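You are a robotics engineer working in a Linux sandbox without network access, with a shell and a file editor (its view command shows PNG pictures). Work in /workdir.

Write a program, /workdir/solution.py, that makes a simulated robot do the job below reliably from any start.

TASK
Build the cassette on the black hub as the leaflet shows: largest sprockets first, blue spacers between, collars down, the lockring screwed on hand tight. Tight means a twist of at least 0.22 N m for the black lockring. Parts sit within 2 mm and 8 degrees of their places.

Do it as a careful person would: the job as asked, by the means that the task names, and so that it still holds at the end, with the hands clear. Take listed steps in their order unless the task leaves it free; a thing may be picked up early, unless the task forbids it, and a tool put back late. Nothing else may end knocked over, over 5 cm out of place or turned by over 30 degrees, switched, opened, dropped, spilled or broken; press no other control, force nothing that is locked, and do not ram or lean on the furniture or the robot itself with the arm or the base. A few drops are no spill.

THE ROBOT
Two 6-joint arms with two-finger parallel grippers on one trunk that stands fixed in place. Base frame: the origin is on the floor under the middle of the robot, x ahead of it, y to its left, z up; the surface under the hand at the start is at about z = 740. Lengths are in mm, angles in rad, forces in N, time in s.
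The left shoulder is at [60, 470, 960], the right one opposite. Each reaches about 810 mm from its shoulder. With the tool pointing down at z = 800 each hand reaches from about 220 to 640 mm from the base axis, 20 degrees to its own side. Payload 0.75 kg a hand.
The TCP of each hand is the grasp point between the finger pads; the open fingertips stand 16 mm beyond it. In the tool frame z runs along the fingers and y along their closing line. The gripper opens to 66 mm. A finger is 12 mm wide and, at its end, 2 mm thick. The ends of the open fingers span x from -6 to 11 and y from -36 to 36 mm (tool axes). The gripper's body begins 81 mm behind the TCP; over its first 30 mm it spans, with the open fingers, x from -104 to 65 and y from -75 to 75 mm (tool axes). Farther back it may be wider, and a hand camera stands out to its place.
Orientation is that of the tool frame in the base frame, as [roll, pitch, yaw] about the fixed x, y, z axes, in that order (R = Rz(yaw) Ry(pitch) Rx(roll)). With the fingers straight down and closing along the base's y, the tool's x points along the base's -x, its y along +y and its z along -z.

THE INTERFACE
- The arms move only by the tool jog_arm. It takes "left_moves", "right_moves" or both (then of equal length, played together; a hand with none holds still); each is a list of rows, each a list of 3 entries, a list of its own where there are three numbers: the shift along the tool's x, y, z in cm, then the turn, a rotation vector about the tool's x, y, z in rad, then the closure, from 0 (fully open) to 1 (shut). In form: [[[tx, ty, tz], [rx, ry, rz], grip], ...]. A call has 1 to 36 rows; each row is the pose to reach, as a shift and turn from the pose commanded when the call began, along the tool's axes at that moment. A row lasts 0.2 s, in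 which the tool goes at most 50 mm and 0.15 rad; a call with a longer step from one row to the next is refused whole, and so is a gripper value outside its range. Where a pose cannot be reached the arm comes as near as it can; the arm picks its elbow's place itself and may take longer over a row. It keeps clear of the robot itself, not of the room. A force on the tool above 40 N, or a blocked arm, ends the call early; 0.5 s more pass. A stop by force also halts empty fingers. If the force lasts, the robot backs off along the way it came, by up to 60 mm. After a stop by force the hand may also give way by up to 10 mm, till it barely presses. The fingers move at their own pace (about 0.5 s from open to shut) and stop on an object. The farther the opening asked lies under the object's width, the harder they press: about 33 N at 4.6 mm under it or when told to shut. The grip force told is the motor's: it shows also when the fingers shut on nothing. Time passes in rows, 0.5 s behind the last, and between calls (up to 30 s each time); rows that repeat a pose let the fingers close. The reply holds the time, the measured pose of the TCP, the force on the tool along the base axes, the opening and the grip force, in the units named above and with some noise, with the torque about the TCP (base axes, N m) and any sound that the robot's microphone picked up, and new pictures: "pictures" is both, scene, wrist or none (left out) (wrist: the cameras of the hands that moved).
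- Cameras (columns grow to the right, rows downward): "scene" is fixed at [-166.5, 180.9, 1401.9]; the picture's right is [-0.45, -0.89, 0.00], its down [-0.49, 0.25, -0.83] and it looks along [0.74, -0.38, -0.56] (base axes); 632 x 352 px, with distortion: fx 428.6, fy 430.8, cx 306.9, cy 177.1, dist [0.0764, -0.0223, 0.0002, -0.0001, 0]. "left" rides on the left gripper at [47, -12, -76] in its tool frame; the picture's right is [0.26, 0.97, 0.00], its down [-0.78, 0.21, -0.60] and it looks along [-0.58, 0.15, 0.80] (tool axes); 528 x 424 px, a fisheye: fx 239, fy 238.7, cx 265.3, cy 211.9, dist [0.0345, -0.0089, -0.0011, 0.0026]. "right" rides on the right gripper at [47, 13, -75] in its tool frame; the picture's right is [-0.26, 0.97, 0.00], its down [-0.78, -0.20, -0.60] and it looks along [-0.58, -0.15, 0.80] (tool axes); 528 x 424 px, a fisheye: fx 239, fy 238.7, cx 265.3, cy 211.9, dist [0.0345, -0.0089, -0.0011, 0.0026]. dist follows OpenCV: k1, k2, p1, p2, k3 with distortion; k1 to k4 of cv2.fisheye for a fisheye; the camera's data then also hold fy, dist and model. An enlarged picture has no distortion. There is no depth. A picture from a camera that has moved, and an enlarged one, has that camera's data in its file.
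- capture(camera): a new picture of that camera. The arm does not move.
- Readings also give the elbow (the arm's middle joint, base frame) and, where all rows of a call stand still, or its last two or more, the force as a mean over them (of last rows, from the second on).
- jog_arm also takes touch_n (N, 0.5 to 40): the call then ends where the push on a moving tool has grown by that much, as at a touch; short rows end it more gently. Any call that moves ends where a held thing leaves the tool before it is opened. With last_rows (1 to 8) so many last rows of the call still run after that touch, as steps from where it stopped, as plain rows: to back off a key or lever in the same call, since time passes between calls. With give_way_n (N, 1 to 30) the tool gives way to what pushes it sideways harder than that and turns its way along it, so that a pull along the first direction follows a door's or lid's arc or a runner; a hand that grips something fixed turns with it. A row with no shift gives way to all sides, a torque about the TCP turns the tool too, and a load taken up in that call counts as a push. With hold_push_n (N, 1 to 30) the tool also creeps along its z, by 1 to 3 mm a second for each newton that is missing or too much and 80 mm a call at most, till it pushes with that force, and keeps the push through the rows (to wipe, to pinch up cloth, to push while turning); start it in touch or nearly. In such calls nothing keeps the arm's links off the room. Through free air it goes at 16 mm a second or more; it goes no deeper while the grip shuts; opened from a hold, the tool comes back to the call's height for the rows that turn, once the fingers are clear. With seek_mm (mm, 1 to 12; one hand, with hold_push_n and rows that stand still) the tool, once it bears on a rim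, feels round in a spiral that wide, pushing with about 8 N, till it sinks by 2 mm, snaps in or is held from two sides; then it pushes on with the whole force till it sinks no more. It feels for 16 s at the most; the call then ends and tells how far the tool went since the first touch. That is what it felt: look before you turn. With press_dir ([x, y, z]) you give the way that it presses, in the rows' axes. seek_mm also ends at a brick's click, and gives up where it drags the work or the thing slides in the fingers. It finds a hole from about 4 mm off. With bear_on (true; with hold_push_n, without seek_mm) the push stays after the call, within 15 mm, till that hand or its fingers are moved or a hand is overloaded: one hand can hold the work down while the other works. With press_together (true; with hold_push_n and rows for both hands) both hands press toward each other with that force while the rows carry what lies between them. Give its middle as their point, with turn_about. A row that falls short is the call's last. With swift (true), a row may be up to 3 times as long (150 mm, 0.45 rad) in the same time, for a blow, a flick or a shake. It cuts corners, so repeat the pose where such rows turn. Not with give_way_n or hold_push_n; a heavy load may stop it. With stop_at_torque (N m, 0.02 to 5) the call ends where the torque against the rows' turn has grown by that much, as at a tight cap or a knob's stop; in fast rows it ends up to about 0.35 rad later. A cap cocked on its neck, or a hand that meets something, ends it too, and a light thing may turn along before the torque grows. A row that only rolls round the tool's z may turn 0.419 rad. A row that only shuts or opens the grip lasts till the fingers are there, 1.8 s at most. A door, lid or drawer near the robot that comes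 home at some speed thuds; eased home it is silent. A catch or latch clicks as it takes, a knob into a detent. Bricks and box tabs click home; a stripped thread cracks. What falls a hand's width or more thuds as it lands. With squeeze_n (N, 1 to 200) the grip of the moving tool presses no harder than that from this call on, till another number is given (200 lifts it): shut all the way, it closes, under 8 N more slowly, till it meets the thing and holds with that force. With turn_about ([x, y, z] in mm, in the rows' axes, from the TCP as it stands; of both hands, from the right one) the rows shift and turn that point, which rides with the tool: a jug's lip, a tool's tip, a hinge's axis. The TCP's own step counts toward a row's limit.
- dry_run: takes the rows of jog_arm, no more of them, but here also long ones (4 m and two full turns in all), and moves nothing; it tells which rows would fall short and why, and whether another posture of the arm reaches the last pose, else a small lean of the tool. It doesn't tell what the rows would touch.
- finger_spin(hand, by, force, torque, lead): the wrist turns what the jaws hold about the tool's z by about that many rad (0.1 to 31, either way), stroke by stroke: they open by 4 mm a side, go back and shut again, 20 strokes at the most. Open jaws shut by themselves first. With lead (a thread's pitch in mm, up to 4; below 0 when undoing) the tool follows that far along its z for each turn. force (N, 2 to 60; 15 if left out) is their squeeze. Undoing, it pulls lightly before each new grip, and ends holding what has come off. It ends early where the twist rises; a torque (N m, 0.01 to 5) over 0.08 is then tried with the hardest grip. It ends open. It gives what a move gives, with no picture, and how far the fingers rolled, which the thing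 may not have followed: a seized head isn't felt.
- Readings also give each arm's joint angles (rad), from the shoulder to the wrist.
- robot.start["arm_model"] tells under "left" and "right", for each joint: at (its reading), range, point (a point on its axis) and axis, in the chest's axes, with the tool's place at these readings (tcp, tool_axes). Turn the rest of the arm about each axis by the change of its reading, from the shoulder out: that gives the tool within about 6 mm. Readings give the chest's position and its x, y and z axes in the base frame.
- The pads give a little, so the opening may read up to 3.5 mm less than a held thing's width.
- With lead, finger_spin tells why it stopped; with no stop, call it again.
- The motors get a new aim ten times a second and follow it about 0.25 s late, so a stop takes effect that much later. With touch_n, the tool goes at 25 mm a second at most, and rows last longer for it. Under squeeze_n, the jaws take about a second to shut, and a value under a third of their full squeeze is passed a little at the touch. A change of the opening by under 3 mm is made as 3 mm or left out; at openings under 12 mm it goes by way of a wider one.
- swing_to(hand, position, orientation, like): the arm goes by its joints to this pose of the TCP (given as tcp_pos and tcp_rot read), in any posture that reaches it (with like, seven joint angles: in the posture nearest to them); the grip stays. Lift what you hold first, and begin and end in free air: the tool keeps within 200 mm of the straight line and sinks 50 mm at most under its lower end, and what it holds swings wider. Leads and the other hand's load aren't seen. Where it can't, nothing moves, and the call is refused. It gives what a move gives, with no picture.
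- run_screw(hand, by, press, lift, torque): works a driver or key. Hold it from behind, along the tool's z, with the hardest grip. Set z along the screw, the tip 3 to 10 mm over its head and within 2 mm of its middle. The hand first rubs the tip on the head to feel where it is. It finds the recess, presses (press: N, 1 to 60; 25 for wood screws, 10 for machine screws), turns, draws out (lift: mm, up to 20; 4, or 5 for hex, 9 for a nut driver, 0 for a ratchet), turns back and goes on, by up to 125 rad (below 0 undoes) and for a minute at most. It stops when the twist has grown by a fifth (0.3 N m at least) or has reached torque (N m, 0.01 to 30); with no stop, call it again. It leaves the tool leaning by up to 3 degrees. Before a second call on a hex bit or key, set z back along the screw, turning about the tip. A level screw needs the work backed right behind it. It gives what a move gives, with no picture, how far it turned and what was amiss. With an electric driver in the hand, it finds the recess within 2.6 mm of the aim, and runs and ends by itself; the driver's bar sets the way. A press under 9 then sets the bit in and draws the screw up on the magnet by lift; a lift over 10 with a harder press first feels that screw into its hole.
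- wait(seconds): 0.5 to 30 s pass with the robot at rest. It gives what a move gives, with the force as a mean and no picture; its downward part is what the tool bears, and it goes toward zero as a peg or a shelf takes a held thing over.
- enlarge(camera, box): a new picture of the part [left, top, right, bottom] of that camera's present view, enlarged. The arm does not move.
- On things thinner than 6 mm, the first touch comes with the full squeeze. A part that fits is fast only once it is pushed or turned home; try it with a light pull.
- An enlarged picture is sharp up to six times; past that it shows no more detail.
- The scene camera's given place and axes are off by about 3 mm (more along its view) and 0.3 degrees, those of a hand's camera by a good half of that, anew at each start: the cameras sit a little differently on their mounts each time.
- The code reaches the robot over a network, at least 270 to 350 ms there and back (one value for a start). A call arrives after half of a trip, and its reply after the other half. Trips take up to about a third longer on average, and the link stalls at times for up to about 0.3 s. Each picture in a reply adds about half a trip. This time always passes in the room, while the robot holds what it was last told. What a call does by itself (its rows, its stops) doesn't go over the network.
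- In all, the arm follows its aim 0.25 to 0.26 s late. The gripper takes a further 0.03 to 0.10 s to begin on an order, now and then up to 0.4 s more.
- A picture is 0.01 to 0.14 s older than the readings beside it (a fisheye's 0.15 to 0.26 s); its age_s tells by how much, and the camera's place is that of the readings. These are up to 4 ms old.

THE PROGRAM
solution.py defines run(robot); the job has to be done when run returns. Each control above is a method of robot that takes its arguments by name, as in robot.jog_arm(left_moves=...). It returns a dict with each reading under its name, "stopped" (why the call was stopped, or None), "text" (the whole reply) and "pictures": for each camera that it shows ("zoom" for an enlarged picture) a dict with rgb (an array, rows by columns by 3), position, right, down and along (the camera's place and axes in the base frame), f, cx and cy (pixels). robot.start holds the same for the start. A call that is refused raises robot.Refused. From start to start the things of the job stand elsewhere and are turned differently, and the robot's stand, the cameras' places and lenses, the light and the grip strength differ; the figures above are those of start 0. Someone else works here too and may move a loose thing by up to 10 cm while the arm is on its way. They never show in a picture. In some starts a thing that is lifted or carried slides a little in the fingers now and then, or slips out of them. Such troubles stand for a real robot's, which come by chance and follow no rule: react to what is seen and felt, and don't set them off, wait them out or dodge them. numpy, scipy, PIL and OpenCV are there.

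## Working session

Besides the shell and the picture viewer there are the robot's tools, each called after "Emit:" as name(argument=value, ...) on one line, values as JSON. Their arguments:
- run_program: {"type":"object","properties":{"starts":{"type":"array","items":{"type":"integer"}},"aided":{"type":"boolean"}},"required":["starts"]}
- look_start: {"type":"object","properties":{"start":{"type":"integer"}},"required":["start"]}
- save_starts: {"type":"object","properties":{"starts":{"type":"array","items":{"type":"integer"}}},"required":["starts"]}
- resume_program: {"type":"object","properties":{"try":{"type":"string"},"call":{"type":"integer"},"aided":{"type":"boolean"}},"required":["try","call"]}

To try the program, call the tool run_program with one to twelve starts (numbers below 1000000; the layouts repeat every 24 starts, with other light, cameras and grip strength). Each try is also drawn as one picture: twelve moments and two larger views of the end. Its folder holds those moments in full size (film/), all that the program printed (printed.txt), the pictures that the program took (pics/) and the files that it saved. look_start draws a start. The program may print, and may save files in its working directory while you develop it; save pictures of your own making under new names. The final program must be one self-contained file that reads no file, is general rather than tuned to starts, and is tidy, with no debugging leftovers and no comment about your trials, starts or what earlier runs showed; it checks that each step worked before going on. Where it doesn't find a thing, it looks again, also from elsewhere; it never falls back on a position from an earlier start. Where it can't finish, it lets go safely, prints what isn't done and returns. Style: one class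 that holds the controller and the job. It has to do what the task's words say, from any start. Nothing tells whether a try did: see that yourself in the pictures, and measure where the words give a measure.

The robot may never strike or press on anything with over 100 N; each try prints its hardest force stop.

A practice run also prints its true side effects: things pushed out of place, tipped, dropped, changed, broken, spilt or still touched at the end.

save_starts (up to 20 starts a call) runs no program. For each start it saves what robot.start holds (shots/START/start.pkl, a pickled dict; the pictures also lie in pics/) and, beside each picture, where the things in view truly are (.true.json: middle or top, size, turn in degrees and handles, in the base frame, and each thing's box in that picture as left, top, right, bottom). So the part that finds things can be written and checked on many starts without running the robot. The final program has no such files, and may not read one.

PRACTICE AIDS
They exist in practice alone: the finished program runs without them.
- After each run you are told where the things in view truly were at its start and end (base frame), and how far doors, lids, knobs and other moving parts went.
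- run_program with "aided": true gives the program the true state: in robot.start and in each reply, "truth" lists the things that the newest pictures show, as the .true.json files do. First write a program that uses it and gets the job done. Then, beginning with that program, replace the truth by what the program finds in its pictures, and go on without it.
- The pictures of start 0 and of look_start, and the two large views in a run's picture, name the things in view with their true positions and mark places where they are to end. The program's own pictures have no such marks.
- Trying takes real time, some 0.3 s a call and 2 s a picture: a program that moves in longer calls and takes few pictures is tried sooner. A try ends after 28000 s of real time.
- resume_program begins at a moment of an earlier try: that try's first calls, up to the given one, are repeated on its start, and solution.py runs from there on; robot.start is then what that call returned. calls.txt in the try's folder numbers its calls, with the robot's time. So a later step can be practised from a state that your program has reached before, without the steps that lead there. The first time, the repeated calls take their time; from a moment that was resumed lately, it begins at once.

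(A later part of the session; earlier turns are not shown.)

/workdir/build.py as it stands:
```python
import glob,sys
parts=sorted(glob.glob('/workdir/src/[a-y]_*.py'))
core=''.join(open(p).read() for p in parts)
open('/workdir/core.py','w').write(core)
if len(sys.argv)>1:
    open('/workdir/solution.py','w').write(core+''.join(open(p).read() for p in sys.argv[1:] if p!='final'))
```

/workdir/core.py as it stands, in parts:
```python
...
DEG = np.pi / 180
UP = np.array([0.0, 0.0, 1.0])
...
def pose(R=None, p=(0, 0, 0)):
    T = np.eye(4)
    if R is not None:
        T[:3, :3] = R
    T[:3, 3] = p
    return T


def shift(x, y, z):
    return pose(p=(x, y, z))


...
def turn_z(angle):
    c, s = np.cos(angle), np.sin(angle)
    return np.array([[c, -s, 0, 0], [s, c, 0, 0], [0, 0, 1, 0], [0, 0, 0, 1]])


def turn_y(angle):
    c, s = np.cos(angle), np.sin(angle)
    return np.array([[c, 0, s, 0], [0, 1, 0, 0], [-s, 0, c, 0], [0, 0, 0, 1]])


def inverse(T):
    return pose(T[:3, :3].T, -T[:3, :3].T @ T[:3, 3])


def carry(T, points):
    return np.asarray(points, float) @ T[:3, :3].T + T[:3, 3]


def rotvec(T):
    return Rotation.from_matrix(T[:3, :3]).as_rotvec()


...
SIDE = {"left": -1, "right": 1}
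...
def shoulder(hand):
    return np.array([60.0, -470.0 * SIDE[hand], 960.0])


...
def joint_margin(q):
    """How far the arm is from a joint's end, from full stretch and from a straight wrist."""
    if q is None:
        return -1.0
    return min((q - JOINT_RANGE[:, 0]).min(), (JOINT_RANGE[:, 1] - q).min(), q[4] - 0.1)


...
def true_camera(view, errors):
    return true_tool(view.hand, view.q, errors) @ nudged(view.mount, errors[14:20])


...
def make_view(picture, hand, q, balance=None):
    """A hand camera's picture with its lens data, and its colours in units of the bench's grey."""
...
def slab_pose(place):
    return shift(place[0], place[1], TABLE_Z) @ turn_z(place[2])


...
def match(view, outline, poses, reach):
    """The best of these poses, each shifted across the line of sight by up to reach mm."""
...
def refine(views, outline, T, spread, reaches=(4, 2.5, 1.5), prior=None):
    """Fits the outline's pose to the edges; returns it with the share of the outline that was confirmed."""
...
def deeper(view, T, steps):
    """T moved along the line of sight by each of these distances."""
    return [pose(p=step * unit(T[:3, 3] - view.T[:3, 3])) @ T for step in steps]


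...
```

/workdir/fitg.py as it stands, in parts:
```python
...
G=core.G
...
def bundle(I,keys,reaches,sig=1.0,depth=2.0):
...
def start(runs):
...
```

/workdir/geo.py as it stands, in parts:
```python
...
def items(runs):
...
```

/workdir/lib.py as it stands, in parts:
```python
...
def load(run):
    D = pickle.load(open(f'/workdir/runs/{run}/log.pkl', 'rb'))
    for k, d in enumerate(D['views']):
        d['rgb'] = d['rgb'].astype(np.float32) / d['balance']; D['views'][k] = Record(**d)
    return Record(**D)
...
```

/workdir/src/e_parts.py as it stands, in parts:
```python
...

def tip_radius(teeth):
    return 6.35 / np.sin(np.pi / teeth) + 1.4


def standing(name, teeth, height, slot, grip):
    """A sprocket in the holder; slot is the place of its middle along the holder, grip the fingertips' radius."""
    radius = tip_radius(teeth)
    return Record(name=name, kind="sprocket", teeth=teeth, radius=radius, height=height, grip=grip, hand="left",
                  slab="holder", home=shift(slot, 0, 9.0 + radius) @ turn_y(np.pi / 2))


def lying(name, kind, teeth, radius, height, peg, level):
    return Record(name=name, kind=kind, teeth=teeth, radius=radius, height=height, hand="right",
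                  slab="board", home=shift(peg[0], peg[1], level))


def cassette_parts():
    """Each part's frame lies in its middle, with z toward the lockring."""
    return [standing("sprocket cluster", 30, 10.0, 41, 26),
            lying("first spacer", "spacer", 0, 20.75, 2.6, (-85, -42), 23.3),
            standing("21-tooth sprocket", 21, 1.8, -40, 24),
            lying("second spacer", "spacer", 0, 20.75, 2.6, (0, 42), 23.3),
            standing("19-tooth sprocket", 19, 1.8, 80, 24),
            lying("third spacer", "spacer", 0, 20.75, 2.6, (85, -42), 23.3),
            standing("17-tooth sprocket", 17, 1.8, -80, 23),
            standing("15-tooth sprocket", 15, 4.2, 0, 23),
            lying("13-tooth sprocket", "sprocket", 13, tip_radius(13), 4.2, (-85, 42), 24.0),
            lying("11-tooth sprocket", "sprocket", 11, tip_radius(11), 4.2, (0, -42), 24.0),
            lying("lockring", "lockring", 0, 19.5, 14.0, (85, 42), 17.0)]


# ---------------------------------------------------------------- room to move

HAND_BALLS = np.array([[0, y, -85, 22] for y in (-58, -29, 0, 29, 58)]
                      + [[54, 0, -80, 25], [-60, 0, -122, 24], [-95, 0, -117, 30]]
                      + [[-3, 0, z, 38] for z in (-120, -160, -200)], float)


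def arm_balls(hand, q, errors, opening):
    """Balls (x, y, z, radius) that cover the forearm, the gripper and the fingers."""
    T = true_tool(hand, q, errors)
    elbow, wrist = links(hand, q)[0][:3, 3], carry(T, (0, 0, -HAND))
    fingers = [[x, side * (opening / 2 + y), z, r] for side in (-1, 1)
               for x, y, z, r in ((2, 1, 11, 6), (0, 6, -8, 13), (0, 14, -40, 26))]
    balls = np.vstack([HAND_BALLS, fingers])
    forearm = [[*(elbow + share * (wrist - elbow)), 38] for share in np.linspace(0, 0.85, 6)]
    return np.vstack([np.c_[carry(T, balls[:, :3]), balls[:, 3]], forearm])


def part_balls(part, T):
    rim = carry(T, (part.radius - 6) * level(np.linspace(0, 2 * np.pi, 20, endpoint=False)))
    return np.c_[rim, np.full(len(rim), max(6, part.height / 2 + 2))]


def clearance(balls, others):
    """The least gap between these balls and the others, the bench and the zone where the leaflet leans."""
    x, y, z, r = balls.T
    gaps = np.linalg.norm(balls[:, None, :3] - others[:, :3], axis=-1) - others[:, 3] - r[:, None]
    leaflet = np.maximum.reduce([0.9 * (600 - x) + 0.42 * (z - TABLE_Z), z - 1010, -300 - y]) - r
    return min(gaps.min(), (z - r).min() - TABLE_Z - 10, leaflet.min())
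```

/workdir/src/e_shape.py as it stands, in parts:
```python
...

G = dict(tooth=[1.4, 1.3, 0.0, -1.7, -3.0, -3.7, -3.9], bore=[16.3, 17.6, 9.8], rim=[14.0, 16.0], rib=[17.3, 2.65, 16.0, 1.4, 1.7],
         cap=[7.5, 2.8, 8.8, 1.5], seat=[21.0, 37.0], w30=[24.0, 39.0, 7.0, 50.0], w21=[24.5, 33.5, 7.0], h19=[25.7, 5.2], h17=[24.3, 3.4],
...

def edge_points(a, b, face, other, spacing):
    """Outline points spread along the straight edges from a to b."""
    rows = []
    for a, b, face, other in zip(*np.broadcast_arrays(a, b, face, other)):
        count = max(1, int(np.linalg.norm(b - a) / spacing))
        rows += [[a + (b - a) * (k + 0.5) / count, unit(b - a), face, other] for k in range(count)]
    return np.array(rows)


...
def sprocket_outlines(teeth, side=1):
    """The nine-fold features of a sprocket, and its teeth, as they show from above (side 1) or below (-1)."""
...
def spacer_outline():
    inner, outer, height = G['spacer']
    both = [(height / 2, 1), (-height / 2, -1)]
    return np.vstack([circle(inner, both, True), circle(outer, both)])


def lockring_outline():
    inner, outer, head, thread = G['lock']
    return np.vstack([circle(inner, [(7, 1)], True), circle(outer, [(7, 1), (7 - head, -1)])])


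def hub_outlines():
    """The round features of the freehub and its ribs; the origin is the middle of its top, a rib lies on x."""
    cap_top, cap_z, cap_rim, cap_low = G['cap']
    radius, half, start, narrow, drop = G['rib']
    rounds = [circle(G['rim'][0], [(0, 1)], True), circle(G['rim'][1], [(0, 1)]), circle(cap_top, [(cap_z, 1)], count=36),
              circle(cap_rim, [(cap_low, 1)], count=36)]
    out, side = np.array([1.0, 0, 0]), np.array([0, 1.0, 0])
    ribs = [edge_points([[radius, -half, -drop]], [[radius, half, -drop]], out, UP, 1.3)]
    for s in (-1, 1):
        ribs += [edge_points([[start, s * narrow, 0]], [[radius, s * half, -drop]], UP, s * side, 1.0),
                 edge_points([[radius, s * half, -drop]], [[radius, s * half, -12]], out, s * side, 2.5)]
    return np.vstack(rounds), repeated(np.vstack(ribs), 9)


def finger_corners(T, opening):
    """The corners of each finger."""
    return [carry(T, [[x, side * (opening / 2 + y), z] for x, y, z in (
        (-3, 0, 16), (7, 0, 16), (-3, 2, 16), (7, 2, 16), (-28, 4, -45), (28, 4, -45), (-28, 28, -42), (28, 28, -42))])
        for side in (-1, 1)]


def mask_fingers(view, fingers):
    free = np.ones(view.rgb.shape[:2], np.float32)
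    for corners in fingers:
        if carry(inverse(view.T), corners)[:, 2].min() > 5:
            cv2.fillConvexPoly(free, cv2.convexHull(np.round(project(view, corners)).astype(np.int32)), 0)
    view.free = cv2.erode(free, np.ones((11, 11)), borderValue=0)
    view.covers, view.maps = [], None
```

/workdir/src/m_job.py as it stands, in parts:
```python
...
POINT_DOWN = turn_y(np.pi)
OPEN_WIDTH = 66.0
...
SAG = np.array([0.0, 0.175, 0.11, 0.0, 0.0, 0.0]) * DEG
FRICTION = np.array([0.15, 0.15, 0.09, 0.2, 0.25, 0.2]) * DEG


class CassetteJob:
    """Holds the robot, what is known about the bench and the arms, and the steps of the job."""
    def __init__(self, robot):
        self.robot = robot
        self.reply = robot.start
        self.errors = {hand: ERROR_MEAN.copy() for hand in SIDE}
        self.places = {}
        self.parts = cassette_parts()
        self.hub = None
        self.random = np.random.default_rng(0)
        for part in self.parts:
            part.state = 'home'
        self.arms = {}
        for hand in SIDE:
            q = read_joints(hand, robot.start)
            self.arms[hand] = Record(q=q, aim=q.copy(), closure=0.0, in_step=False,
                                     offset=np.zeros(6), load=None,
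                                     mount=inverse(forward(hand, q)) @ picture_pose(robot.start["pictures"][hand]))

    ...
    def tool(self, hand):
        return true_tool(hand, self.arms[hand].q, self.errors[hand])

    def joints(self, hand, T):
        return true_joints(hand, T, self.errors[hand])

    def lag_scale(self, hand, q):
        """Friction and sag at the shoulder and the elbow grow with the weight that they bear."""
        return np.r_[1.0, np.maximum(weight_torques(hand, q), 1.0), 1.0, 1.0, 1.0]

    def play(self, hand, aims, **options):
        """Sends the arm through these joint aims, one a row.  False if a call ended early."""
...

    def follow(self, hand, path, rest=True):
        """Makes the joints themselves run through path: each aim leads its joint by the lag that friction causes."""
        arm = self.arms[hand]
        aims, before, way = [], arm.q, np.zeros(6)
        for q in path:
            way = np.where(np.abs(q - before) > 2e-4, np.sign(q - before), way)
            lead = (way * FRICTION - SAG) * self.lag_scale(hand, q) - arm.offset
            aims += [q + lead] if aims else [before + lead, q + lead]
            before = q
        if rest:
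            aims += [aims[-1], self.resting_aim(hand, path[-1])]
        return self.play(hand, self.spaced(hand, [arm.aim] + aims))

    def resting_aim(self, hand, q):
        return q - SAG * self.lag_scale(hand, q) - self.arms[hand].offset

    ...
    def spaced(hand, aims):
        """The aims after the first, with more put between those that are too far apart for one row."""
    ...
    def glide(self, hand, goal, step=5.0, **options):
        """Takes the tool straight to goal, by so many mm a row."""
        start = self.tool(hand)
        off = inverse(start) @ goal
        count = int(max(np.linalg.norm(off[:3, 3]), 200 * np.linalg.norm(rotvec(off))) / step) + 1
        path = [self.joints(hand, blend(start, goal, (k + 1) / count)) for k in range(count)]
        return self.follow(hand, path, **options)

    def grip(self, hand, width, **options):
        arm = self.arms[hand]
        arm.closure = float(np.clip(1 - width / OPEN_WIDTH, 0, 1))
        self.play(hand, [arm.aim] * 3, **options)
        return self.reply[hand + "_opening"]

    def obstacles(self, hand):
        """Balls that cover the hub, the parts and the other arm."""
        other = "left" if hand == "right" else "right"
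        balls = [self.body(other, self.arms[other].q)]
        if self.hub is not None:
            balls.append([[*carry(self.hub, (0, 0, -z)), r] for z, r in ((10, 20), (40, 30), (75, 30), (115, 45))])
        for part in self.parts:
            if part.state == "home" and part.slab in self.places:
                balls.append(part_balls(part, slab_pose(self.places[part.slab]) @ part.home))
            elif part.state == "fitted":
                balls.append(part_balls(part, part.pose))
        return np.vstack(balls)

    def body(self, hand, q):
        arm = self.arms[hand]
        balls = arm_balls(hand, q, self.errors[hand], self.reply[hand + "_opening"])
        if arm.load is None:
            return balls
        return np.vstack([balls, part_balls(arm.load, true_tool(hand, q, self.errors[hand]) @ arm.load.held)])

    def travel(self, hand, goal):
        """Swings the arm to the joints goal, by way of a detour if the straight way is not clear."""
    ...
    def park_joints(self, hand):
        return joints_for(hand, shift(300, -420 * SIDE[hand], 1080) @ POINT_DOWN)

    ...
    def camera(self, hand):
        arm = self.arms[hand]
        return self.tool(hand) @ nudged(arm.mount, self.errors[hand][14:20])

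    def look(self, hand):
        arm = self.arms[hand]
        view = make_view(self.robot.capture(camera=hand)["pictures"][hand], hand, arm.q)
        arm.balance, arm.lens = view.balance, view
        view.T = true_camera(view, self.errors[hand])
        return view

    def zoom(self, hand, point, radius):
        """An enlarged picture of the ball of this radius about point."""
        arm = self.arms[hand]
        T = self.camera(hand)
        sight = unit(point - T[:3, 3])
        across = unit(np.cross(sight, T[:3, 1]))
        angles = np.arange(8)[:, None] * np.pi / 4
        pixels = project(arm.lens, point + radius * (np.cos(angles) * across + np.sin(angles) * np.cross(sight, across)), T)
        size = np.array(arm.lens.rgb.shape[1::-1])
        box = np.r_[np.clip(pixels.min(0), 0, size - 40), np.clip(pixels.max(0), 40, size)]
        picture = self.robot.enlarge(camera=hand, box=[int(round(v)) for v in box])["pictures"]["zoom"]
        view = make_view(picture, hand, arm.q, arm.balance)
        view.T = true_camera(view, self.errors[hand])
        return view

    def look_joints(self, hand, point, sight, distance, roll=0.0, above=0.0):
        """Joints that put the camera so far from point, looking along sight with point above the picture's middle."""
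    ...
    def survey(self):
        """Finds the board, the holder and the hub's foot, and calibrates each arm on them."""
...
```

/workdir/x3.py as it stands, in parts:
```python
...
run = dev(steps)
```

View /workdir/v/m.png

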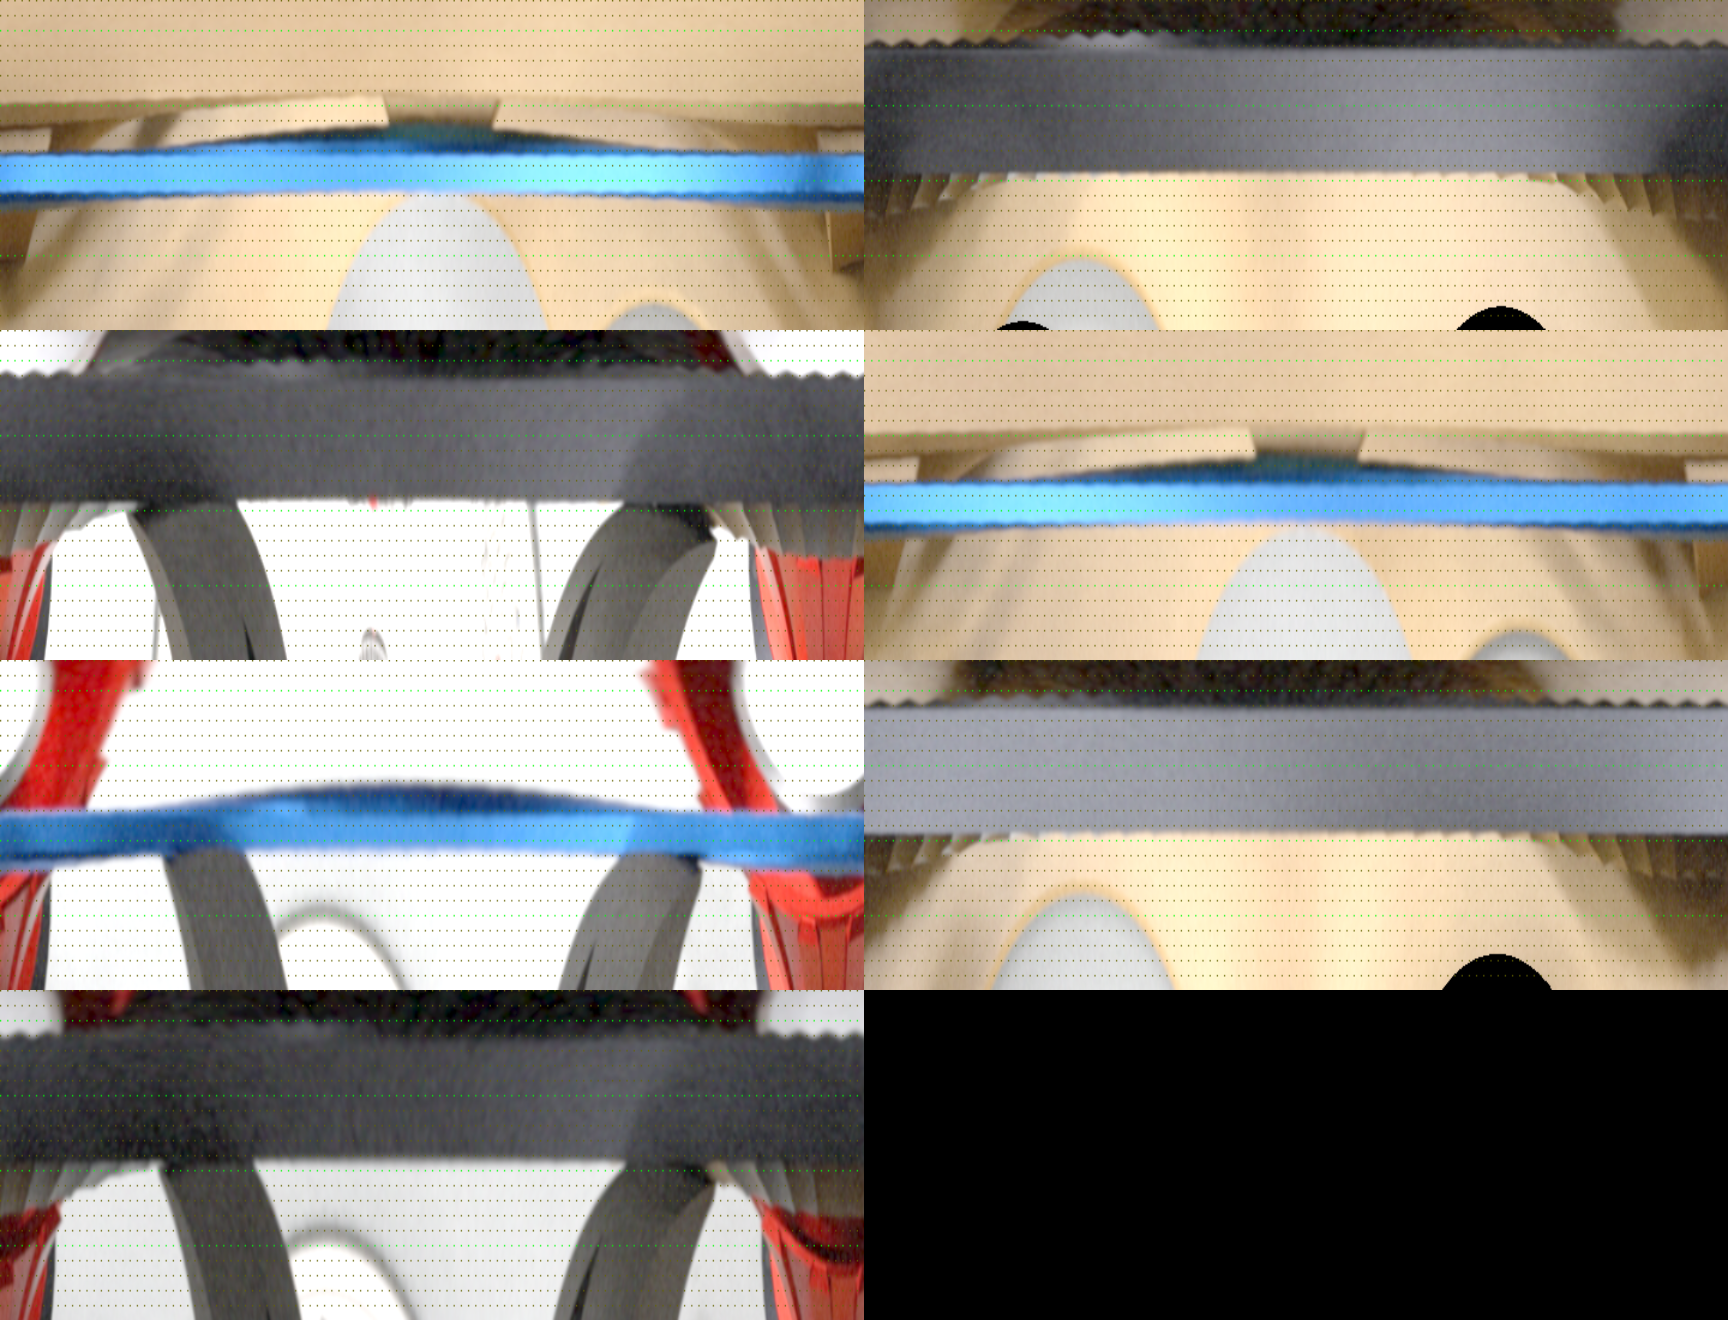

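```bash
cd /workdir && cat > t3.py <<'E'
from fitg import *
I=start(['014_start0','015_start0','016_start4','016_start9'])
G['spacer']=[18.0,20.4,2.5]; G['lock']=[11.0,19.05,7.2,15]
for k in ('rim','rib','cap'): G[k]=[x*0.99 for x in G[k]]
G['tooth'][0]=2.0
I=start(['014_start0','015_start0','016_start4','016_start9'])
bundle([it for it in I if 'spacer' in it.name],dict(spacer=[0,2]),(2,1.5,1.5,1.5))
bundle([it for it in I if 'lock' in it.name],dict(lock=[0,2]),(2,1.5,1.5))
print({k:np.round(v,2).tolist() for k,v in G.items()})
for it in I:
    if 'spacer' in it.name or 'lock' in it.name:
        d=inverse(it.T)@it.F; print(it.run[-7:],it.kind,it.name,d[:3,3],rotvec(d)/DEG,round(it.score,2))
E
python3 t3.py; head -60 runs/016_start9/dev.txt | cut -c1-230; cat runs/016_start9/calls.txt | sed -n 1,5p | cut -c1-200
```

```text
score 0.6072766923926236 {'spacer': [18.03, 20.4, 2.87]} sd [0.01 0.03]
score 0.6624199634223219 {'lock': [10.98, 19.05, 7.36, 15.0]} sd [0.01 0.05]
{'tooth': [2.0, 2.0, 0.06, -1.37, -2.97, -3.65, -3.78], 'bore': [16.2, 17.38, 10.32], 'rim': [13.85, 15.3], 'rib': [17.25, 2.64, 15.97, 1.48, 1.25], 'cap': [6.99, 3.02, 8.47, 1.44], 'seat': [21.0, 37.0], 'w30': [24.09, 39.62, 7.11, 51.73], 'w21': [24.06, 33.54, 7.12], 'h19': [27.26, 5.68], 'h17': [25.25, 3.64], 'spacer': [18.03, 20.4, 2.87], 'collar': [20.38], 'plate': [1.81, 4.21, 10.44], 'lock': [10.98, 19.05, 7.36, 15.0]}
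_start0 above first spacer [-0.33 -0.74 -0.96] [-0.16 -0.1  -0.52] 0.62
_start4 above first spacer [-0.63  0.2  -0.2 ] [ 0.14 -0.06  2.36] 0.68
_start4 above lockring [-0.9  -0.94 -0.57] [ 0.03 -0.03 -0.08] 0.7
_start4 held lockring [-0.51 -0.03 -3.28] [-0.09  0.22 -0.1 ] 0.63
_start9 above first spacer [-0.65 -0.43 -0.65] [-0.11  0.1  -0.12] 0.67
_start9 held first spacer [-0.62  0.68 -3.  ] [-0.41 -0.14 -0.06] 0.45
_start9 above lockring [-0.89 -1.35 -1.4 ] [-0.11  0.07 -0.34] 0.77
_start9 held lockring [-1.35 -2.2  -3.49] [-0.19 -0.3   0.82] 0.55
{'board': array([ 393.831, -185.769,   -1.325]), 'holder': array([462.451,  89.368,  -1.204]), 'foot': array([ 511.428, -102.119,   -1.568])} 73.47713899612427 99.1
route -25.727397295893525 0
route -19.822149666257914 0
sprocket cluster 85.14370918273926 115.4
route -3.0 0
route -3.0 2
  settle left [-0.608 -0.322 -1.185] [-0.12   0.158  0.046] [ 0.014  0.05   0.065  0.178 -0.112  0.095] [0. 0. 0. 0. 0. 0.]
  settle left [-0.151 -0.404  0.151] [-0.099  0.015 -0.085] [ 0.014 -0.043  0.031  0.049 -0.104 -0.03 ] [ 0.007  0.025  0.033  0.089 -0.056  0.047]
  settle left [ 0.111 -0.223  0.585] [-0.048 -0.004  0.018] [-0.004 -0.013 -0.1    0.04   0.059 -0.038] [ 0.014  0.004  0.048  0.114 -0.108  0.033]
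  settle left [-0.637  0.332 -1.249] [0.165 0.272 0.163] [ 0.001  0.192 -0.199  0.223  0.297 -0.091] [ 0.012 -0.003 -0.002  0.134 -0.079  0.014]
grip 10.3 33.6
lifted 10.3 [-0.772 -0.009 46.812]
goal [  67.092   59.727   58.308 -110.813   56.346   34.041] 5.09428746515033
route 7.637745610559463 1
  settle left [-0.282  0.384 -4.101] [ 0.296  0.402 -0.041] [ 0.002  0.177  0.168  0.219 -0.176 -0.031] [ 0.013  0.094 -0.101  0.245  0.07  -0.032]
  settle left [-0.368  0.007 -3.355] [ 0.034  0.369 -0.078] [ 0.017  0.174  0.088  0.153 -0.167  0.186] [ 0.014  0.182 -0.017  0.355 -0.018 -0.048]
  settle left [ 0.137  0.045 -0.454] [ 0.135 -0.086  0.138] [ 0.017  0.162 -0.206  0.087  0.138 -0.235] [ 0.022  0.269  0.027  0.431 -0.102  0.045]
route -1.227904979488489 1
route -9.609366007893797 0
first spacer 206.77325201034546 238.2
route -2.9999999999998614 0
  settle right [0.461 0.277 0.018] [ 0.043 -0.233  0.282] [ 0.033 -0.001 -0.002 -0.142 -0.159 -0.185] [0. 0. 0. 0. 0. 0.]
  settle right [-0.058 -0.171  0.554] [-0.083  0.132 -0.026] [-0.028 -0.021 -0.104  0.01   0.276  0.032] [ 0.016 -0.001 -0.001 -0.071 -0.079 -0.092]
  settle right [-0.042 -0.627 -0.288] [-0.048  0.029  0.122] [-0.052  0.     0.071  0.009  0.01  -0.18 ] [ 0.002 -0.011 -0.053 -0.066  0.059 -0.076]
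  settle right [0.234 0.444 0.547] [-0.046  0.032  0.023] [ 0.017  0.021 -0.19  -0.059  0.221  0.068] [-0.024 -0.011 -0.018 -0.061  0.064 -0.166]
grip 40.5 32.9
lifted 40.5 [-0.67  -1.309 26.914]
goal [39.61  43.268 49.922 -2.327 77.782 -2.302] 5.650929771827364
route -3.0 1
  settle right [-0.198 -0.518 -4.079] [-0.072  0.09   0.048] [-0.035  0.047  0.681  0.014 -0.613 -0.08 ] [-0.015 -0.001 -0.113 -0.091  0.174 -0.132]
  settle right [-0.148  0.503  2.273] [ 0.208 -0.057  0.007] [ 0.007 -0.153 -0.132  0.128  0.111 -0.009] [-0.032  0.023  0.228 -0.084 -0.132 -0.172]
  settle right [ 0.468 -0.073  3.898] [ 0.031 -0.144 -0.009] [-0.009 -0.096 -0.553 -0.066  0.519 -0.002] [-0.029 -0.054  0.162 -0.02  -0.077 -0.176]
route 23.143178369231084 1
21-tooth sprocket 325.94660925865173 335.4
route -22.620288895911713 0
route -2.2574832124489674 2
  settle left [ 1.299 -0.448  3.579] [-0.162 -0.444 -0.203] [-0.013 -0.355  0.003 -0.359 -0.033 -0.01 ] [ 0.03   0.349 -0.076  0.475 -0.033 -0.072]
  settle left [-0.09  -0.011  1.367] [ 0.029 -0.093 -0.063] [ 0.04  -0.156  0.022 -0.063  0.104 -0.057] [ 0.023  0.172 -0.074  0.295 -0.049 -0.077]
  settle left [-0.041  0.628  0.822] [ 0.092 -0.059  0.068] [ 0.    -0.117  0.073 -0.06   0.141  0.031] [ 0.044  0.094 -0.064  0.264  0.002 -0.106]
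  settle left [ 0.354 -0.473  1.068] [-0.058  0.002 -0.18 ] [-0.025 -0.106 -0.057  0.063 -0.041 -0.265] [ 0.044  0.035 -0.027  0.234  0.073 -0.09 ]
grip 1.1 33.3
lifted 1.1 [-0.676  1.447 50.966]
goal [  66.972   59.646   58.564 -111.087   56.558   34.169] 16.6444477943202
route -2.9756092517864694 2
  settle left [-0.076 -0.183  0.002] [-0.184  0.181  0.014] [ 0.018 -0.015 -0.066  0.195 -0.075  0.056] [ 0.031 -0.018 -0.056  0.265  0.053 -0.223]
  settle left [ 0.116 -0.082 -0.011] [ 0.168 -0.027 -0.034] [-0.015 -0.    -0.012 -0.008 -0.056 -0.174] [ 0.04  -0.025 -0.088  0.362  0.015 -0.195]
  settle left [0.015 0.139 0.242] [-0.169  0.009  0.03 ] [-0.    -0.023  0.023 -0.015  0.045  0.174] [ 0.032 -0.025 -0.095  0.358 -0.013 -0.282]
route -16.790514900103148 0
route -11.397035554256995 0
19-tooth sprocket 436.85724902153015 454.0
route -28.781717554321645 0
route -1.8531951840668697 1
  settle left [ 0.061  1.16  -0.802] [0.317 0.093 0.199] [-0.034  0.185 -0.2   -0.039  0.375 -0.05 ] [ 0.032 -0.037 -0.083  0.351  0.01  -0.195]
  settle left [-0.114  0.218 -2.096] [-0.164 -0.036  0.154] [-0.01  -0.032  0.459 -0.025 -0.406  0.456] [ 0.015  0.055 -0.183  0.331  0.197 -0.22 ]
  settle left [ 0.336 -0.215  1.375] [-0.041 -0.138 -0.376] [-0.003 -0.363  0.5   -0.128 -0.404 -0.154] [ 0.01   0.039  0.047  0.319 -0.006  0.008]
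  settle left [-0.098 -0.516  1.619] [-0.241  0.082  0.233] [-0.013  0.001 -0.381  0.226  0.28   0.026] [ 0.008 -0.142  0.297  0.255 -0.208 -0.069]
grip 0.8 33.1
lifted 0.8 [-0.659  1.201 51.749]
goal [ 37.804  58.151  61.766 114.445  54.768 -38.791] 17.39582872554338
route -3.0 2
1 0.9 s swing_to
2 1.9 s swing_to
3 6.3 s jog_arm
4 7.4 s jog_arm
5 10.2 s jog_arm
```

```bash
cd /workdir && python3 - <<'E'
import re
s=open('src/e_shape.py').read()
a=s.index('G = dict'); b=s.index('def edge_points')
s=s[:a]+'''G = {'tooth': [2.0, 2.0, 0.06, -1.37, -2.97, -3.65, -3.78], 'bore': [16.2, 17.38, 10.32], 'rim': [13.85, 15.3], 'rib': [17.25, 2.64, 15.97, 1.48, 1.25],
     'cap': [6.99, 3.02, 8.47, 1.44], 'w30': [24.09, 39.62, 7.11, 51.73], 'w21': [24.06, 33.54, 7.12], 'h19': [27.26, 5.68], 'h17': [25.25, 3.64],
     'spacer': [18.03, 20.4, 2.7], 'collar': [20.38], 'plate': [1.81, 4.21, 10.44], 'lock': [10.98, 19.05, 7.36, 15.0]}


'''+s[b:]
s=s.replace('''def hub_outlines():''','''def part_outline(part, side=1):
    if part.kind == "sprocket":
        return np.vstack(sprocket_outlines(part.teeth, side))
    return spacer_outline() if part.kind == "spacer" else lockring_outline()


def hub_outlines():''')
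open('src/e_shape.py','w').write(s)

s=open('src/e_parts.py').read()
a=s.index('def tip_radius'); b=s.index('# ---------------------------------------------------------------- room to move')
s=s[:a]+'''def tip_radius(teeth):
    return 6.35 / np.sin(np.pi / teeth) + 1.4


def standing(name, teeth, height, slot, phase, grip):
    """A sprocket in the holder; slot is the place of its middle along the holder, grip the fingertips' radius."""
    radius = tip_radius(teeth)
    return Record(name=name, kind="sprocket", teeth=teeth, radius=radius, height=height, grip=grip, hand="left",
                  slab="holder", home=shift(slot, 0, 6.5 + radius) @ turn_y(np.pi / 2) @ turn_z(phase * DEG))


def lying(name, kind, teeth, radius, height, peg, level):
    return Record(name=name, kind=kind, teeth=teeth, radius=radius, height=height, hand="right",
                  slab="board", home=shift(peg[0], peg[1], level))


def cassette_parts():
    """Each part's frame lies in its middle, with z toward the lockring; seat is that middle's level on the hub."""
    parts = [standing("sprocket cluster", 30, 10.44, 41, 0, 26),
             lying("first spacer", "spacer", 0, 20.75, 2.52, (-85, -42), 20.3),
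             standing("21-tooth sprocket", 21, 1.8, -40, 2.6, 26),
             lying("second spacer", "spacer", 0, 20.75, 2.52, (0, 42), 20.3),
             standing("19-tooth sprocket", 19, 1.8, 80, 2.6, 25),
             lying("third spacer", "spacer", 0, 20.75, 2.52, (85, -42), 20.3),
             standing("17-tooth sprocket", 17, 1.8, -80, 2.6, 24),
             standing("15-tooth sprocket", 15, 4.3, 0, -2, 23),
             lying("13-tooth sprocket", "sprocket", 13, tip_radius(13), 4.3, (-85, 42), 21.1),
             lying("11-tooth sprocket", "sprocket", 11, tip_radius(11), 4.3, (0, -42), 21.1),
             lying("lockring", "lockring", 0, 19.5, 14.0, (85, 42), 14.0)]
    level = -36.0
    for part in parts:
        part.seat, level = level + part.height / 2, level + part.height
        part.state, part.pose = "loose", None
    return parts


'''+s[b:]
open('src/e_parts.py','w').write(s)

s=open('src/m_job.py').read()
s=s.replace('''FRICTION = np.array([0.15, 0.15, 0.09, 0.2, 0.25, 0.2]) * DEG
''','''FRICTION = np.array([0.15, 0.15, 0.09, 0.2, 0.25, 0.2]) * DEG
# Within its friction a joint creeps toward its aim, with these time constants (s).
CREEP = np.array([4.0, 45.0, 6.0, 4.0, 4.0, 4.0])
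''')
s=s.replace('''        for part in self.parts:
            part.state = 'home'
''','')
a=s.index('    def follow('); b=s.index('    def resting_aim')
s=s[:a]+'''    def leading_aim(self, hand, q, speed):
        """The aim at which the joints pass q at this speed."""
        band = FRICTION * self.lag_scale(hand, q)
        return self.resting_aim(hand, q) + np.clip(CREEP * speed, -band, band)

    def follow(self, hand, path, rest=True):
        """Makes the joints themselves run through path, a pose a row."""
        arm = self.arms[hand]
        speeds = np.diff([arm.q] + path, axis=0) / 0.2
        aims = [self.leading_aim(hand, q, speed) for q, speed in zip([arm.q] + path, [speeds[0], *speeds])]
        if rest:
            aims += [aims[-1], self.resting_aim(hand, path[-1])]
        return self.play(hand, self.spaced(hand, [arm.aim] + aims))

    def creep(self, hand, goal):
        """One step of feedback on the joint readings toward the tool pose goal."""
        arm, q = self.arms[hand], self.joints(hand, goal)
        miss = q - arm.q
        self.play(hand, self.spaced(hand, [arm.aim, self.leading_aim(hand, q, miss * (0.55 - 1 / CREEP))]))
        arm.offset -= 0.2 * np.clip(q - arm.q, -0.1 * DEG, 0.1 * DEG)

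    def settle(self, hand, goal, point, within, tries=12):
        """Creeps till this point of the tool is within (sideways, vertical) mm of where goal puts it."""
        for _ in range(tries):
            miss = carry(self.tool(hand), point) - carry(goal, point)
            if np.hypot(*miss[:2]) < within[0] and abs(miss[2]) < within[1]:
                return True
            self.creep(hand, goal)
        return False

    def rest(self, hand):
        self.play(hand, [self.resting_aim(hand, self.arms[hand].q)] * 2)

'''+s[b:]
s=s.replace('''            if part.state == "home" and part.slab in self.places:
                balls.append(part_balls(part, slab_pose(self.places[part.slab]) @ part.home))
            elif part.state == "fitted":
                balls.append(part_balls(part, part.pose))
''','''            if part.state != "held" and part.pose is not None and part is not but:
                balls.append(part_balls(part, part.pose))
''').replace("def obstacles(self, hand):","def obstacles(self, hand, but=None):")
s=s.replace('''        arm.balance, arm.lens = view.balance, view
        view.T = true_camera(view, self.errors[hand])
        return view
''','''        arm.balance, arm.lens = view.balance, view
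        return self.placed(view)

    def placed(self, view):
        view.T = true_camera(view, self.errors[view.hand])
        mask_fingers(view, [corners for hand in SIDE
                            for corners in finger_corners(self.tool(hand), self.reply[hand + "_opening"])])
        return view
''')
s=s.replace('''        view = make_view(picture, hand, arm.q, arm.balance)
        view.T = true_camera(view, self.errors[hand])
        return view
''','''        return self.placed(make_view(picture, hand, arm.q, arm.balance))
''')
open('src/m_job.py','w').write(s)
E
cat > src/n_job.py <<'E'

    def aim_camera(self, hand, point, sights, distance):
        """Brings the camera to look at point along the first of these sights that has room."""
        others = self.obstacles(hand)
        for sight in sights:
            for roll in (0, 0.8, -0.8, 1.6, -1.6, 2.6, -2.6):
                q = self.look_joints(hand, point, sight, distance, roll, 22 * DEG)
                if q is not None and clearance(self.body(hand, q), others) > 12:
                    self.travel(hand, q)
                    return True
        return False

    def slant_sights(self, hand, point, lean):
        out = np.arctan2(*(point - shoulder(hand))[1::-1])
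        return [lean * level(out + a * DEG) - UP for a in (0, 30, -30, 60, -60, 100, -100)]

    def find_hub(self):
        """Measures the top of the freehub and the direction of its ribs."""
        self.hub = slab_pose(self.places["foot"]) @ shift(0, 0, 153)
        top = self.hub[:3, 3]
        self.aim_camera("right", top, self.slant_sights("right", top, 0.75), 150)
        view = self.zoom("right", top - 10 * UP, 36)
        rounds, ribs = hub_outlines()
        T = match(view, rounds, deeper(view, self.hub, np.arange(-9, 9.1, 1.5)), 10)
        T = match(view, ribs, [T @ turn_z(k * DEG) for k in range(-20, 20, 2)], 0.4)
        self.hub, share = refine([view], np.vstack([rounds, ribs]), T, [2, 2, 2, 0, 0, 0.05])
        say('hub', self.hub[:3, 3], rotvec(self.hub) / DEG, share)

    def see_hub(self, view):
        """The hub's pose as this view shows it."""
        outline = np.vstack(hub_outlines())
        T = match(view, outline, deeper(view, self.hub, np.arange(-4.5, 4.6, 1.5)), 5)
        return refine([view], outline, T, [2, 2, 2, 0.001, 0.001, 0.001])

    def see_part(self, view, part, guess, reach, twist=4, tilt=0.01):
        """The part's pose in this view, within reach mm and twist degrees of guess, and how well it fits."""
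        outline = part_outline(part, np.sign((view.T[:3, 3] - guess[:3, 3]) @ guess[:3, 2]))
        twists = np.arange(-twist, twist + 0.1) * DEG if part.teeth else [0]
        T = match(view, outline, [U @ turn_z(a) for U in deeper(view, guess, np.arange(-6, 6.1, 2)) for a in twists], reach)
        return refine([view], outline, T, [2, 2, 2, tilt, tilt, 0.05 * bool(part.teeth)])

    # ------------------------------------------------------------ picking up

    def grasps(self, part):
        """Poses of the tool in the part's frame that hold it with its bore free."""
        if part.hand == "left":
            return [turn_z(a * DEG) @ shift(-part.grip - 16, 0, part.height / 2 - 0.9 if part.teeth == 15 else 0)
                    @ turn_y(np.pi / 2) @ turn_z(side * np.pi / 2) for a in range(-55, 56, 5) for side in (-1, 1)]
        above = {"spacer": 12.5, "sprocket": 13.5, "lockring": 15.5}[part.kind]
        headings = [a + b for a in (0, 180) for b in range(-40, 41, 20)] if part.kind == "spacer" else range(0, 360, 20)
        return [turn_z(a * DEG) @ POINT_DOWN @ turn_y(-14 * DEG) @ shift(-2, 0, -above) for a in headings]

    def ease(self, hand, T, others, opening):
        """From 0 to 1, how comfortably the arm holds the tool at T; below 0 if it cannot."""
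        q = self.joints(hand, T)
        if joint_margin(q) < 0.15:
            return -1.0
        balls = arm_balls(hand, q, self.errors[hand], opening)
        room = clearance(np.delete(balls, FINGER_TIPS, 0), others)
        return min(joint_margin(q) / 0.8, room / 15, 1.0) - 0.04 * (abs(q[3]) + abs(q[5]))

    def best_heading(self, part, grasp, others):
        """The turn about the hub, in steps of one spline, that suits the arm best, with its ease."""
        opening = 10 if part.hand == "left" else 2 * part.radius
        options = [(self.ease(part.hand, self.hub @ shift(0, 0, -5) @ turn_z(a) @ grasp, others, opening), a)
                   for a in np.arange(0, 360, 40 if part.teeth else 10) * DEG]
        return max(options)

    def best_grasp(self, part):
        hand = part.hand
        others = self.obstacles(hand, but=part)
        at_hub = others[np.linalg.norm(others[:, :2] - self.hub[:2, 3], axis=1) > 65]
        opening = self.open_width(part)
        scores = [(min(self.ease(hand, part.pose @ grasp, others, opening), self.best_heading(part, grasp, at_hub)[0]), k)
                  for k, grasp in enumerate(self.grasps(part))]
        say('grasp', max(scores))
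        return self.grasps(part)[max(scores)[1]]

    @staticmethod
    def open_width(part):
        return part.height + 18 if part.hand == "left" else min(2 * part.radius + 16, OPEN_WIDTH)

    def pick(self, part):
        hand, arm = part.hand, self.arms[part.hand]
        self.grip(hand, self.open_width(part))
        if hand == "left":
            axis, centre = part.pose[:3, 2], part.pose[:3, 3]
            along = np.cross(axis, UP)
            self.aim_camera(hand, centre, [s * axis + k * along - 0.9 * UP for k in (0, 0.5, -0.5) for s in (1, -1)], 190)
            T, share = self.see_part(self.zoom(hand, centre, part.radius + 8), part, part.pose, 7)
            say('side', (inverse(part.pose) @ T)[:3, 3], rotvec(inverse(part.pose) @ T) / DEG, share)
            part.pose = T
        grasp = self.best_grasp(part)
        back = shift(0, 0, -(part.radius - part.grip + 15 if hand == "left" else 30))
        self.travel(hand, self.joints(hand, part.pose @ grasp @ back))
        if hand == "right":
            T, share = self.see_part(self.zoom(hand, part.pose[:3, 3], part.radius + 10), part, part.pose, 7, tilt=0.002)
            say('above', (inverse(part.pose) @ T)[:3, 3], rotvec(inverse(part.pose) @ T) / DEG, share)
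            part.pose = T
        goal = part.pose @ grasp
        self.glide(hand, goal @ shift(0, 0, -3), 4)
        self.settle(hand, goal, (0, 0, 16), (0.6, 0.5))
        self.rest(hand)
        self.grip(hand, 0)
        part.held, part.state, arm.load = inverse(self.tool(hand)) @ part.pose, "held", part
        say('gripped', self.reply[hand + '_opening'], self.reply[hand + '_gripper_force'], (inverse(goal) @ self.tool(hand))[:3, 3])
        self.glide(hand, shift(0, 0, 55 if hand == "left" else 30) @ self.tool(hand), 6)

    # ------------------------------------------------------------ sliding a part on

    def over_hub(self, part, gap):
        """The tool's pose that holds the part in line with the splines, its underside gap mm over the hub's top."""
        return part.target @ shift(0, 0, gap + part.height / 2) @ inverse(part.held)

    def measure_held(self, part, reach):
        """Finds the held part and the hub in one picture of the right camera."""
        guess = self.tool(part.hand) @ part.held
        view = self.zoom("right", guess[:3, 3] - 4 * UP, max(part.radius + 8, 32))
        T, share = self.see_part(view, part, guess, reach)
        view.covers = [Record(T=T, height=part.height, inner={"spacer": 17.5, "sprocket": 15.7, "lockring": 10.5}[part.kind], outer=part.radius)]
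        hub, hub_share = self.see_hub(view)
        part.held, part.target = inverse(self.tool(part.hand)) @ T, hub @ turn_z(part.heading)
        off = inverse(part.target) @ T
        say('  held', (inverse(guess) @ T)[:3, 3], rotvec(inverse(guess) @ T) / DEG, round(share, 2), 'hub', hub[:3, 3] - self.hub[:3, 3], round(hub_share, 2),
            'off', off[:3, 3] - part.height / 2 * UP, rotvec(off) / DEG)

    def offset(self, part):
        off = inverse(part.target) @ self.tool(part.hand) @ part.held
        return np.r_[off[:3, 3] - part.height / 2 * UP, rotvec(off) / DEG]

    def bring(self, part):
        hand = part.hand
        others = self.obstacles(hand)
        part.heading = self.best_heading(part, inverse(part.held), others[np.linalg.norm(others[:, :2] - self.hub[:2, 3], axis=1) > 65])[1]
        part.target = self.hub @ turn_z(part.heading)
        self.travel(hand, self.joints(hand, self.over_hub(part, 25)))
        self.glide(hand, self.over_hub(part, 12), 3)
        if hand == "left":
            self.aim_camera("right", self.hub[:3, 3] + 5 * UP, [-UP] + self.slant_sights("right", self.hub[:3, 3], 0.15), 150)
        self.measure_held(part, 7)

    def line_up(self, part):
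        hand = part.hand
        self.glide(hand, self.over_hub(part, 6), 2)
        self.settle(hand, self.over_hub(part, 4), part.held[:3, 3], (0.5, 1))
        self.rest(hand)
        self.measure_held(part, 2)
        ok = self.settle(hand, self.over_hub(part, 1.5), part.held[:3, 3], (0.25, 0.7), 20)
        say('  lined', ok, self.offset(part))

    def lower(self, part, gap, step):
        start = self.offset(part)[2]
        path = [self.joints(part.hand, self.over_hub(part, z)) for z in np.linspace(start, gap, int(abs(start - gap) / step) + 2)[1:]]
        self.follow(part.hand, path, rest=False)
        say('  lowered', gap, self.offset(part), self.reply[part.hand + '_ft_force'], self.reply[part.hand + '_opening'])

    def let_go(self, part):
        hand, arm = part.hand, self.arms[part.hand]
        self.rest(hand)
        self.grip(hand, part.height + 9 if hand == "left" else 2 * part.radius + 10)
        arm.load, part.state, part.pose = None, "fitted", self.hub @ turn_z(part.heading) @ shift(0, 0, part.seat)
        T = self.tool(hand)
        if hand == "left":
            self.glide(hand, T @ shift(0, 0, -(70 - part.grip)), 3)
        else:
            self.glide(hand, shift(0, 0, 25 - self.offset(part)[2]) @ T, 4)

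    def check_seat(self, part):
        top = self.hub[:3, 3]
        self.aim_camera("right", top - 10 * UP, self.slant_sights("right", top, 0.6), 150)
        view = self.zoom("right", top + part.seat * UP, max(part.radius + 8, 40))
        hub, hub_share = self.see_hub(view)
        guess = hub @ turn_z(part.heading) @ shift(0, 0, part.seat)
        T, share = self.see_part(view, part, guess, 5, tilt=0.03)
        off = inverse(guess) @ T
        say('  seat', off[:3, 3], rotvec(off) / DEG, round(share, 2), 'hub', hub[:3, 3] - self.hub[:3, 3], round(hub_share, 2))
        VIEWS[-1].update(tag='seat ' + part.name, hub=hub, part=T)
E
python3 - <<'E'
s=open('/workdir/src/e_parts.py').read()
s=s.replace('''def arm_balls''','''FINGER_TIPS = [len(HAND_BALLS) + k for k in (0, 1, 3, 4)]


def arm_balls''').replace("float)\n\n\nFINGER_TIPS","float)\nFINGER_TIPS")
open('/workdir/src/e_parts.py','w').write(s)
E
cat > src/z_dev.py <<'E'


import pickle, traceback, time
np.set_printoptions(linewidth=200, suppress=True, precision=2)
LOG = []
OUT = open('dev.txt', 'w')
def say(*a):
    print(*[round(float(x), 2) if isinstance(x, (float, np.floating)) else x for x in a], file=OUT, flush=True)
class Spy:
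    def __init__(self, robot):
        self._r = robot; self.start = robot.start; self.Refused = robot.Refused; self.n = 0
    def __getattr__(self, name):
        def call(**k):
            r = getattr(self._r, name)(**k); self.n += 1
            LOG.append((name, k, {a: b for a, b in r.items() if a not in ('text', 'pictures')}))
            if r.get('stopped') or any('reach' in a for a in r): say('call', self.n, name, 'STOP', r.get('stopped'), [(a, r[a]) for a in r if 'reach' in a])
            return r
        return call
VIEWS = []
T0 = time.time()
def mark(job, name):
    say('##', name, 'call', job.robot.n, 't', job.reply.get('t'), 'real', int(time.time() - T0))
    state = {k: v for k, v in vars(job).items() if k != 'robot' and not callable(v)}
    state['reply'] = {k: v for k, v in job.reply.items() if k != 'pictures'}
    state['arms'] = {h: Record(**vars(a)) for h, a in job.arms.items()}
    for a in state['arms'].values():
        if hasattr(a, 'lens'): a.lens = Record(**{**vars(a.lens), 'rgb': np.zeros(a.lens.rgb.shape, bool)[..., :1], 'free': None, 'maps': None})
    pickle.dump(state, open('state_%d.pkl' % job.robot.n, 'wb'))
def dev(job_steps, resume=None):
    def run(robot):
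        if resume:
            job = CassetteJob.__new__(CassetteJob); vars(job).update(pickle.load(open('/workdir/runs/%s/state_%d.pkl' % resume, 'rb')))
            job.robot = Spy(robot); job.robot.n = resume[1]
        else:
            job = CassetteJob(Spy(robot))
        def placed(v, _f=job.placed):
            v = _f(v); d = {k: x for k, x in vars(v).items() if k not in ('free', 'maps')}; d['rgb'] = np.clip(v.rgb * v.balance + 0.5, 0, 255).astype('u1'); d['call'] = job.robot.n
            d['tools'] = {h: job.tool(h) for h in SIDE}; d['open'] = {h: job.reply[h + '_opening'] for h in SIDE}
            VIEWS.append(d); return v
        job.placed = placed
        try:
            job_steps(job)
        except Exception:
            print(traceback.format_exc()[-1500:])
        pickle.dump(dict(log=LOG, views=VIEWS, errors=job.errors, places=job.places), open('log.pkl', 'wb'))
    return run
E
cat > x4.py <<'E'
def steps(j):
    j.survey()
    for p in j.parts: p.pose = slab_pose(j.places[p.slab]) @ p.home
    j.find_hub(); mark(j, 'hub')
    _c = j.creep
    def creep(hand, goal):
        _c(hand, goal); say('     c', j.tool(hand)[:3, 3] - goal[:3, 3], (j.arms[hand].q - j.joints(hand, goal)) / DEG)
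    j.creep = creep
    for part in j.parts[:4]:
        hand = part.hand; other = 'right' if hand == 'left' else 'left'
        j.travel(other, j.park_joints(other))
        j.pick(part); j.bring(part); mark(j, 'brought ' + part.name)
        j.line_up(part)
        j.lower(part, -7, 0.7)
        j.measure_held(part, 2)
        if j.offset(part)[2] > -3.5: return
        j.lower(part, {30: -32, 21: -12, 0: part.seat}[part.teeth], 1.2)
        j.measure_held(part, 2)
        j.let_go(part)
        j.check_seat(part); mark(j, 'done ' + part.name)
run = dev(steps)
E
python3 build.py src/z_dev.py x4.py && python3 -c "import solution"
```

```text
(no output)
```

Emit:
run_program(starts=[0])

```text
start 0: the program ran to its end; ended at 216 s after 106 calls; force stops 0; side effects: cs t30 is still touched; picture: runs/017_start0/film.png
truly, at the start (base frame, mm): sprocket cluster middle [429.0, 17.0, 812.0], turned 105.0 degrees; blue spacer middle [427.0, -197.0, 763.0], turned -98.0 degrees; twenty-one-tooth sprocket middle [405.0, 94.0, 794.0], turned 15.0 degrees; blue spacer middle [404.0, -365.0, 763.0], turned -98.0 degrees; nineteen-tooth sprocket middle [437.0, -21.0, 790.0], turned 15.0 degrees; blue spacer middle [499.0, -292.0, 763.0], turned -98.0 degrees; seventeen-tooth sprocket middle [396.0, 133.0, 786.0], turned 15.0 degrees; fifteen-tooth sprocket middle [418.0, 57.0, 782.0], turned -75.0 degrees; thirteen-tooth sprocket middle [510.0, -208.0, 764.0], turned -98.0 degrees; eleven-tooth sprocket middle [416.0, -281.0, 764.0], turned -98.0 degrees; black lockring middle [488.0, -377.0, 757.0], turned -98.0 degrees; sprocket holder middle [418.0, 56.0, 759.0], turned -75.0 degrees; peg board middle [457.0, -287.0, 752.0], turned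 -98.0 degrees
truly, at the end (base frame, mm): sprocket cluster middle [507.0, -113.0, 903.0], turned -96.0 degrees; blue spacer middle [427.0, -197.0, 763.0], turned -98.0 degrees; twenty-one-tooth sprocket middle [405.0, 95.0, 794.0], turned 15.0 degrees; blue spacer middle [404.0, -365.0, 763.0], turned -98.0 degrees; nineteen-tooth sprocket middle [437.0, -21.0, 790.0], turned 15.0 degrees; blue spacer middle [499.0, -292.0, 763.0], turned -98.0 degrees; seventeen-tooth sprocket middle [395.0, 134.0, 786.0], turned 15.0 degrees; fifteen-tooth sprocket middle [419.0, 57.0, 782.0], turned -162.0 degrees; thirteen-tooth sprocket middle [510.0, -208.0, 764.0], turned -98.0 degrees; eleven-tooth sprocket middle [416.0, -281.0, 764.0], turned -98.0 degrees; black lockring middle [488.0, -377.0, 757.0], turned -98.0 degrees; sprocket holder middle [418.0, 57.0, 759.0], turned -75.0 degrees; cassette leaflet middle [743.0, -62.0, 873.0], turned -69.0 degrees; peg board middle [457.0, -287.0, 752.0], turned -98.0 degrees; yellow scrap tray middle [620.0, 290.0, 755.0], turned -90.0 degrees
```

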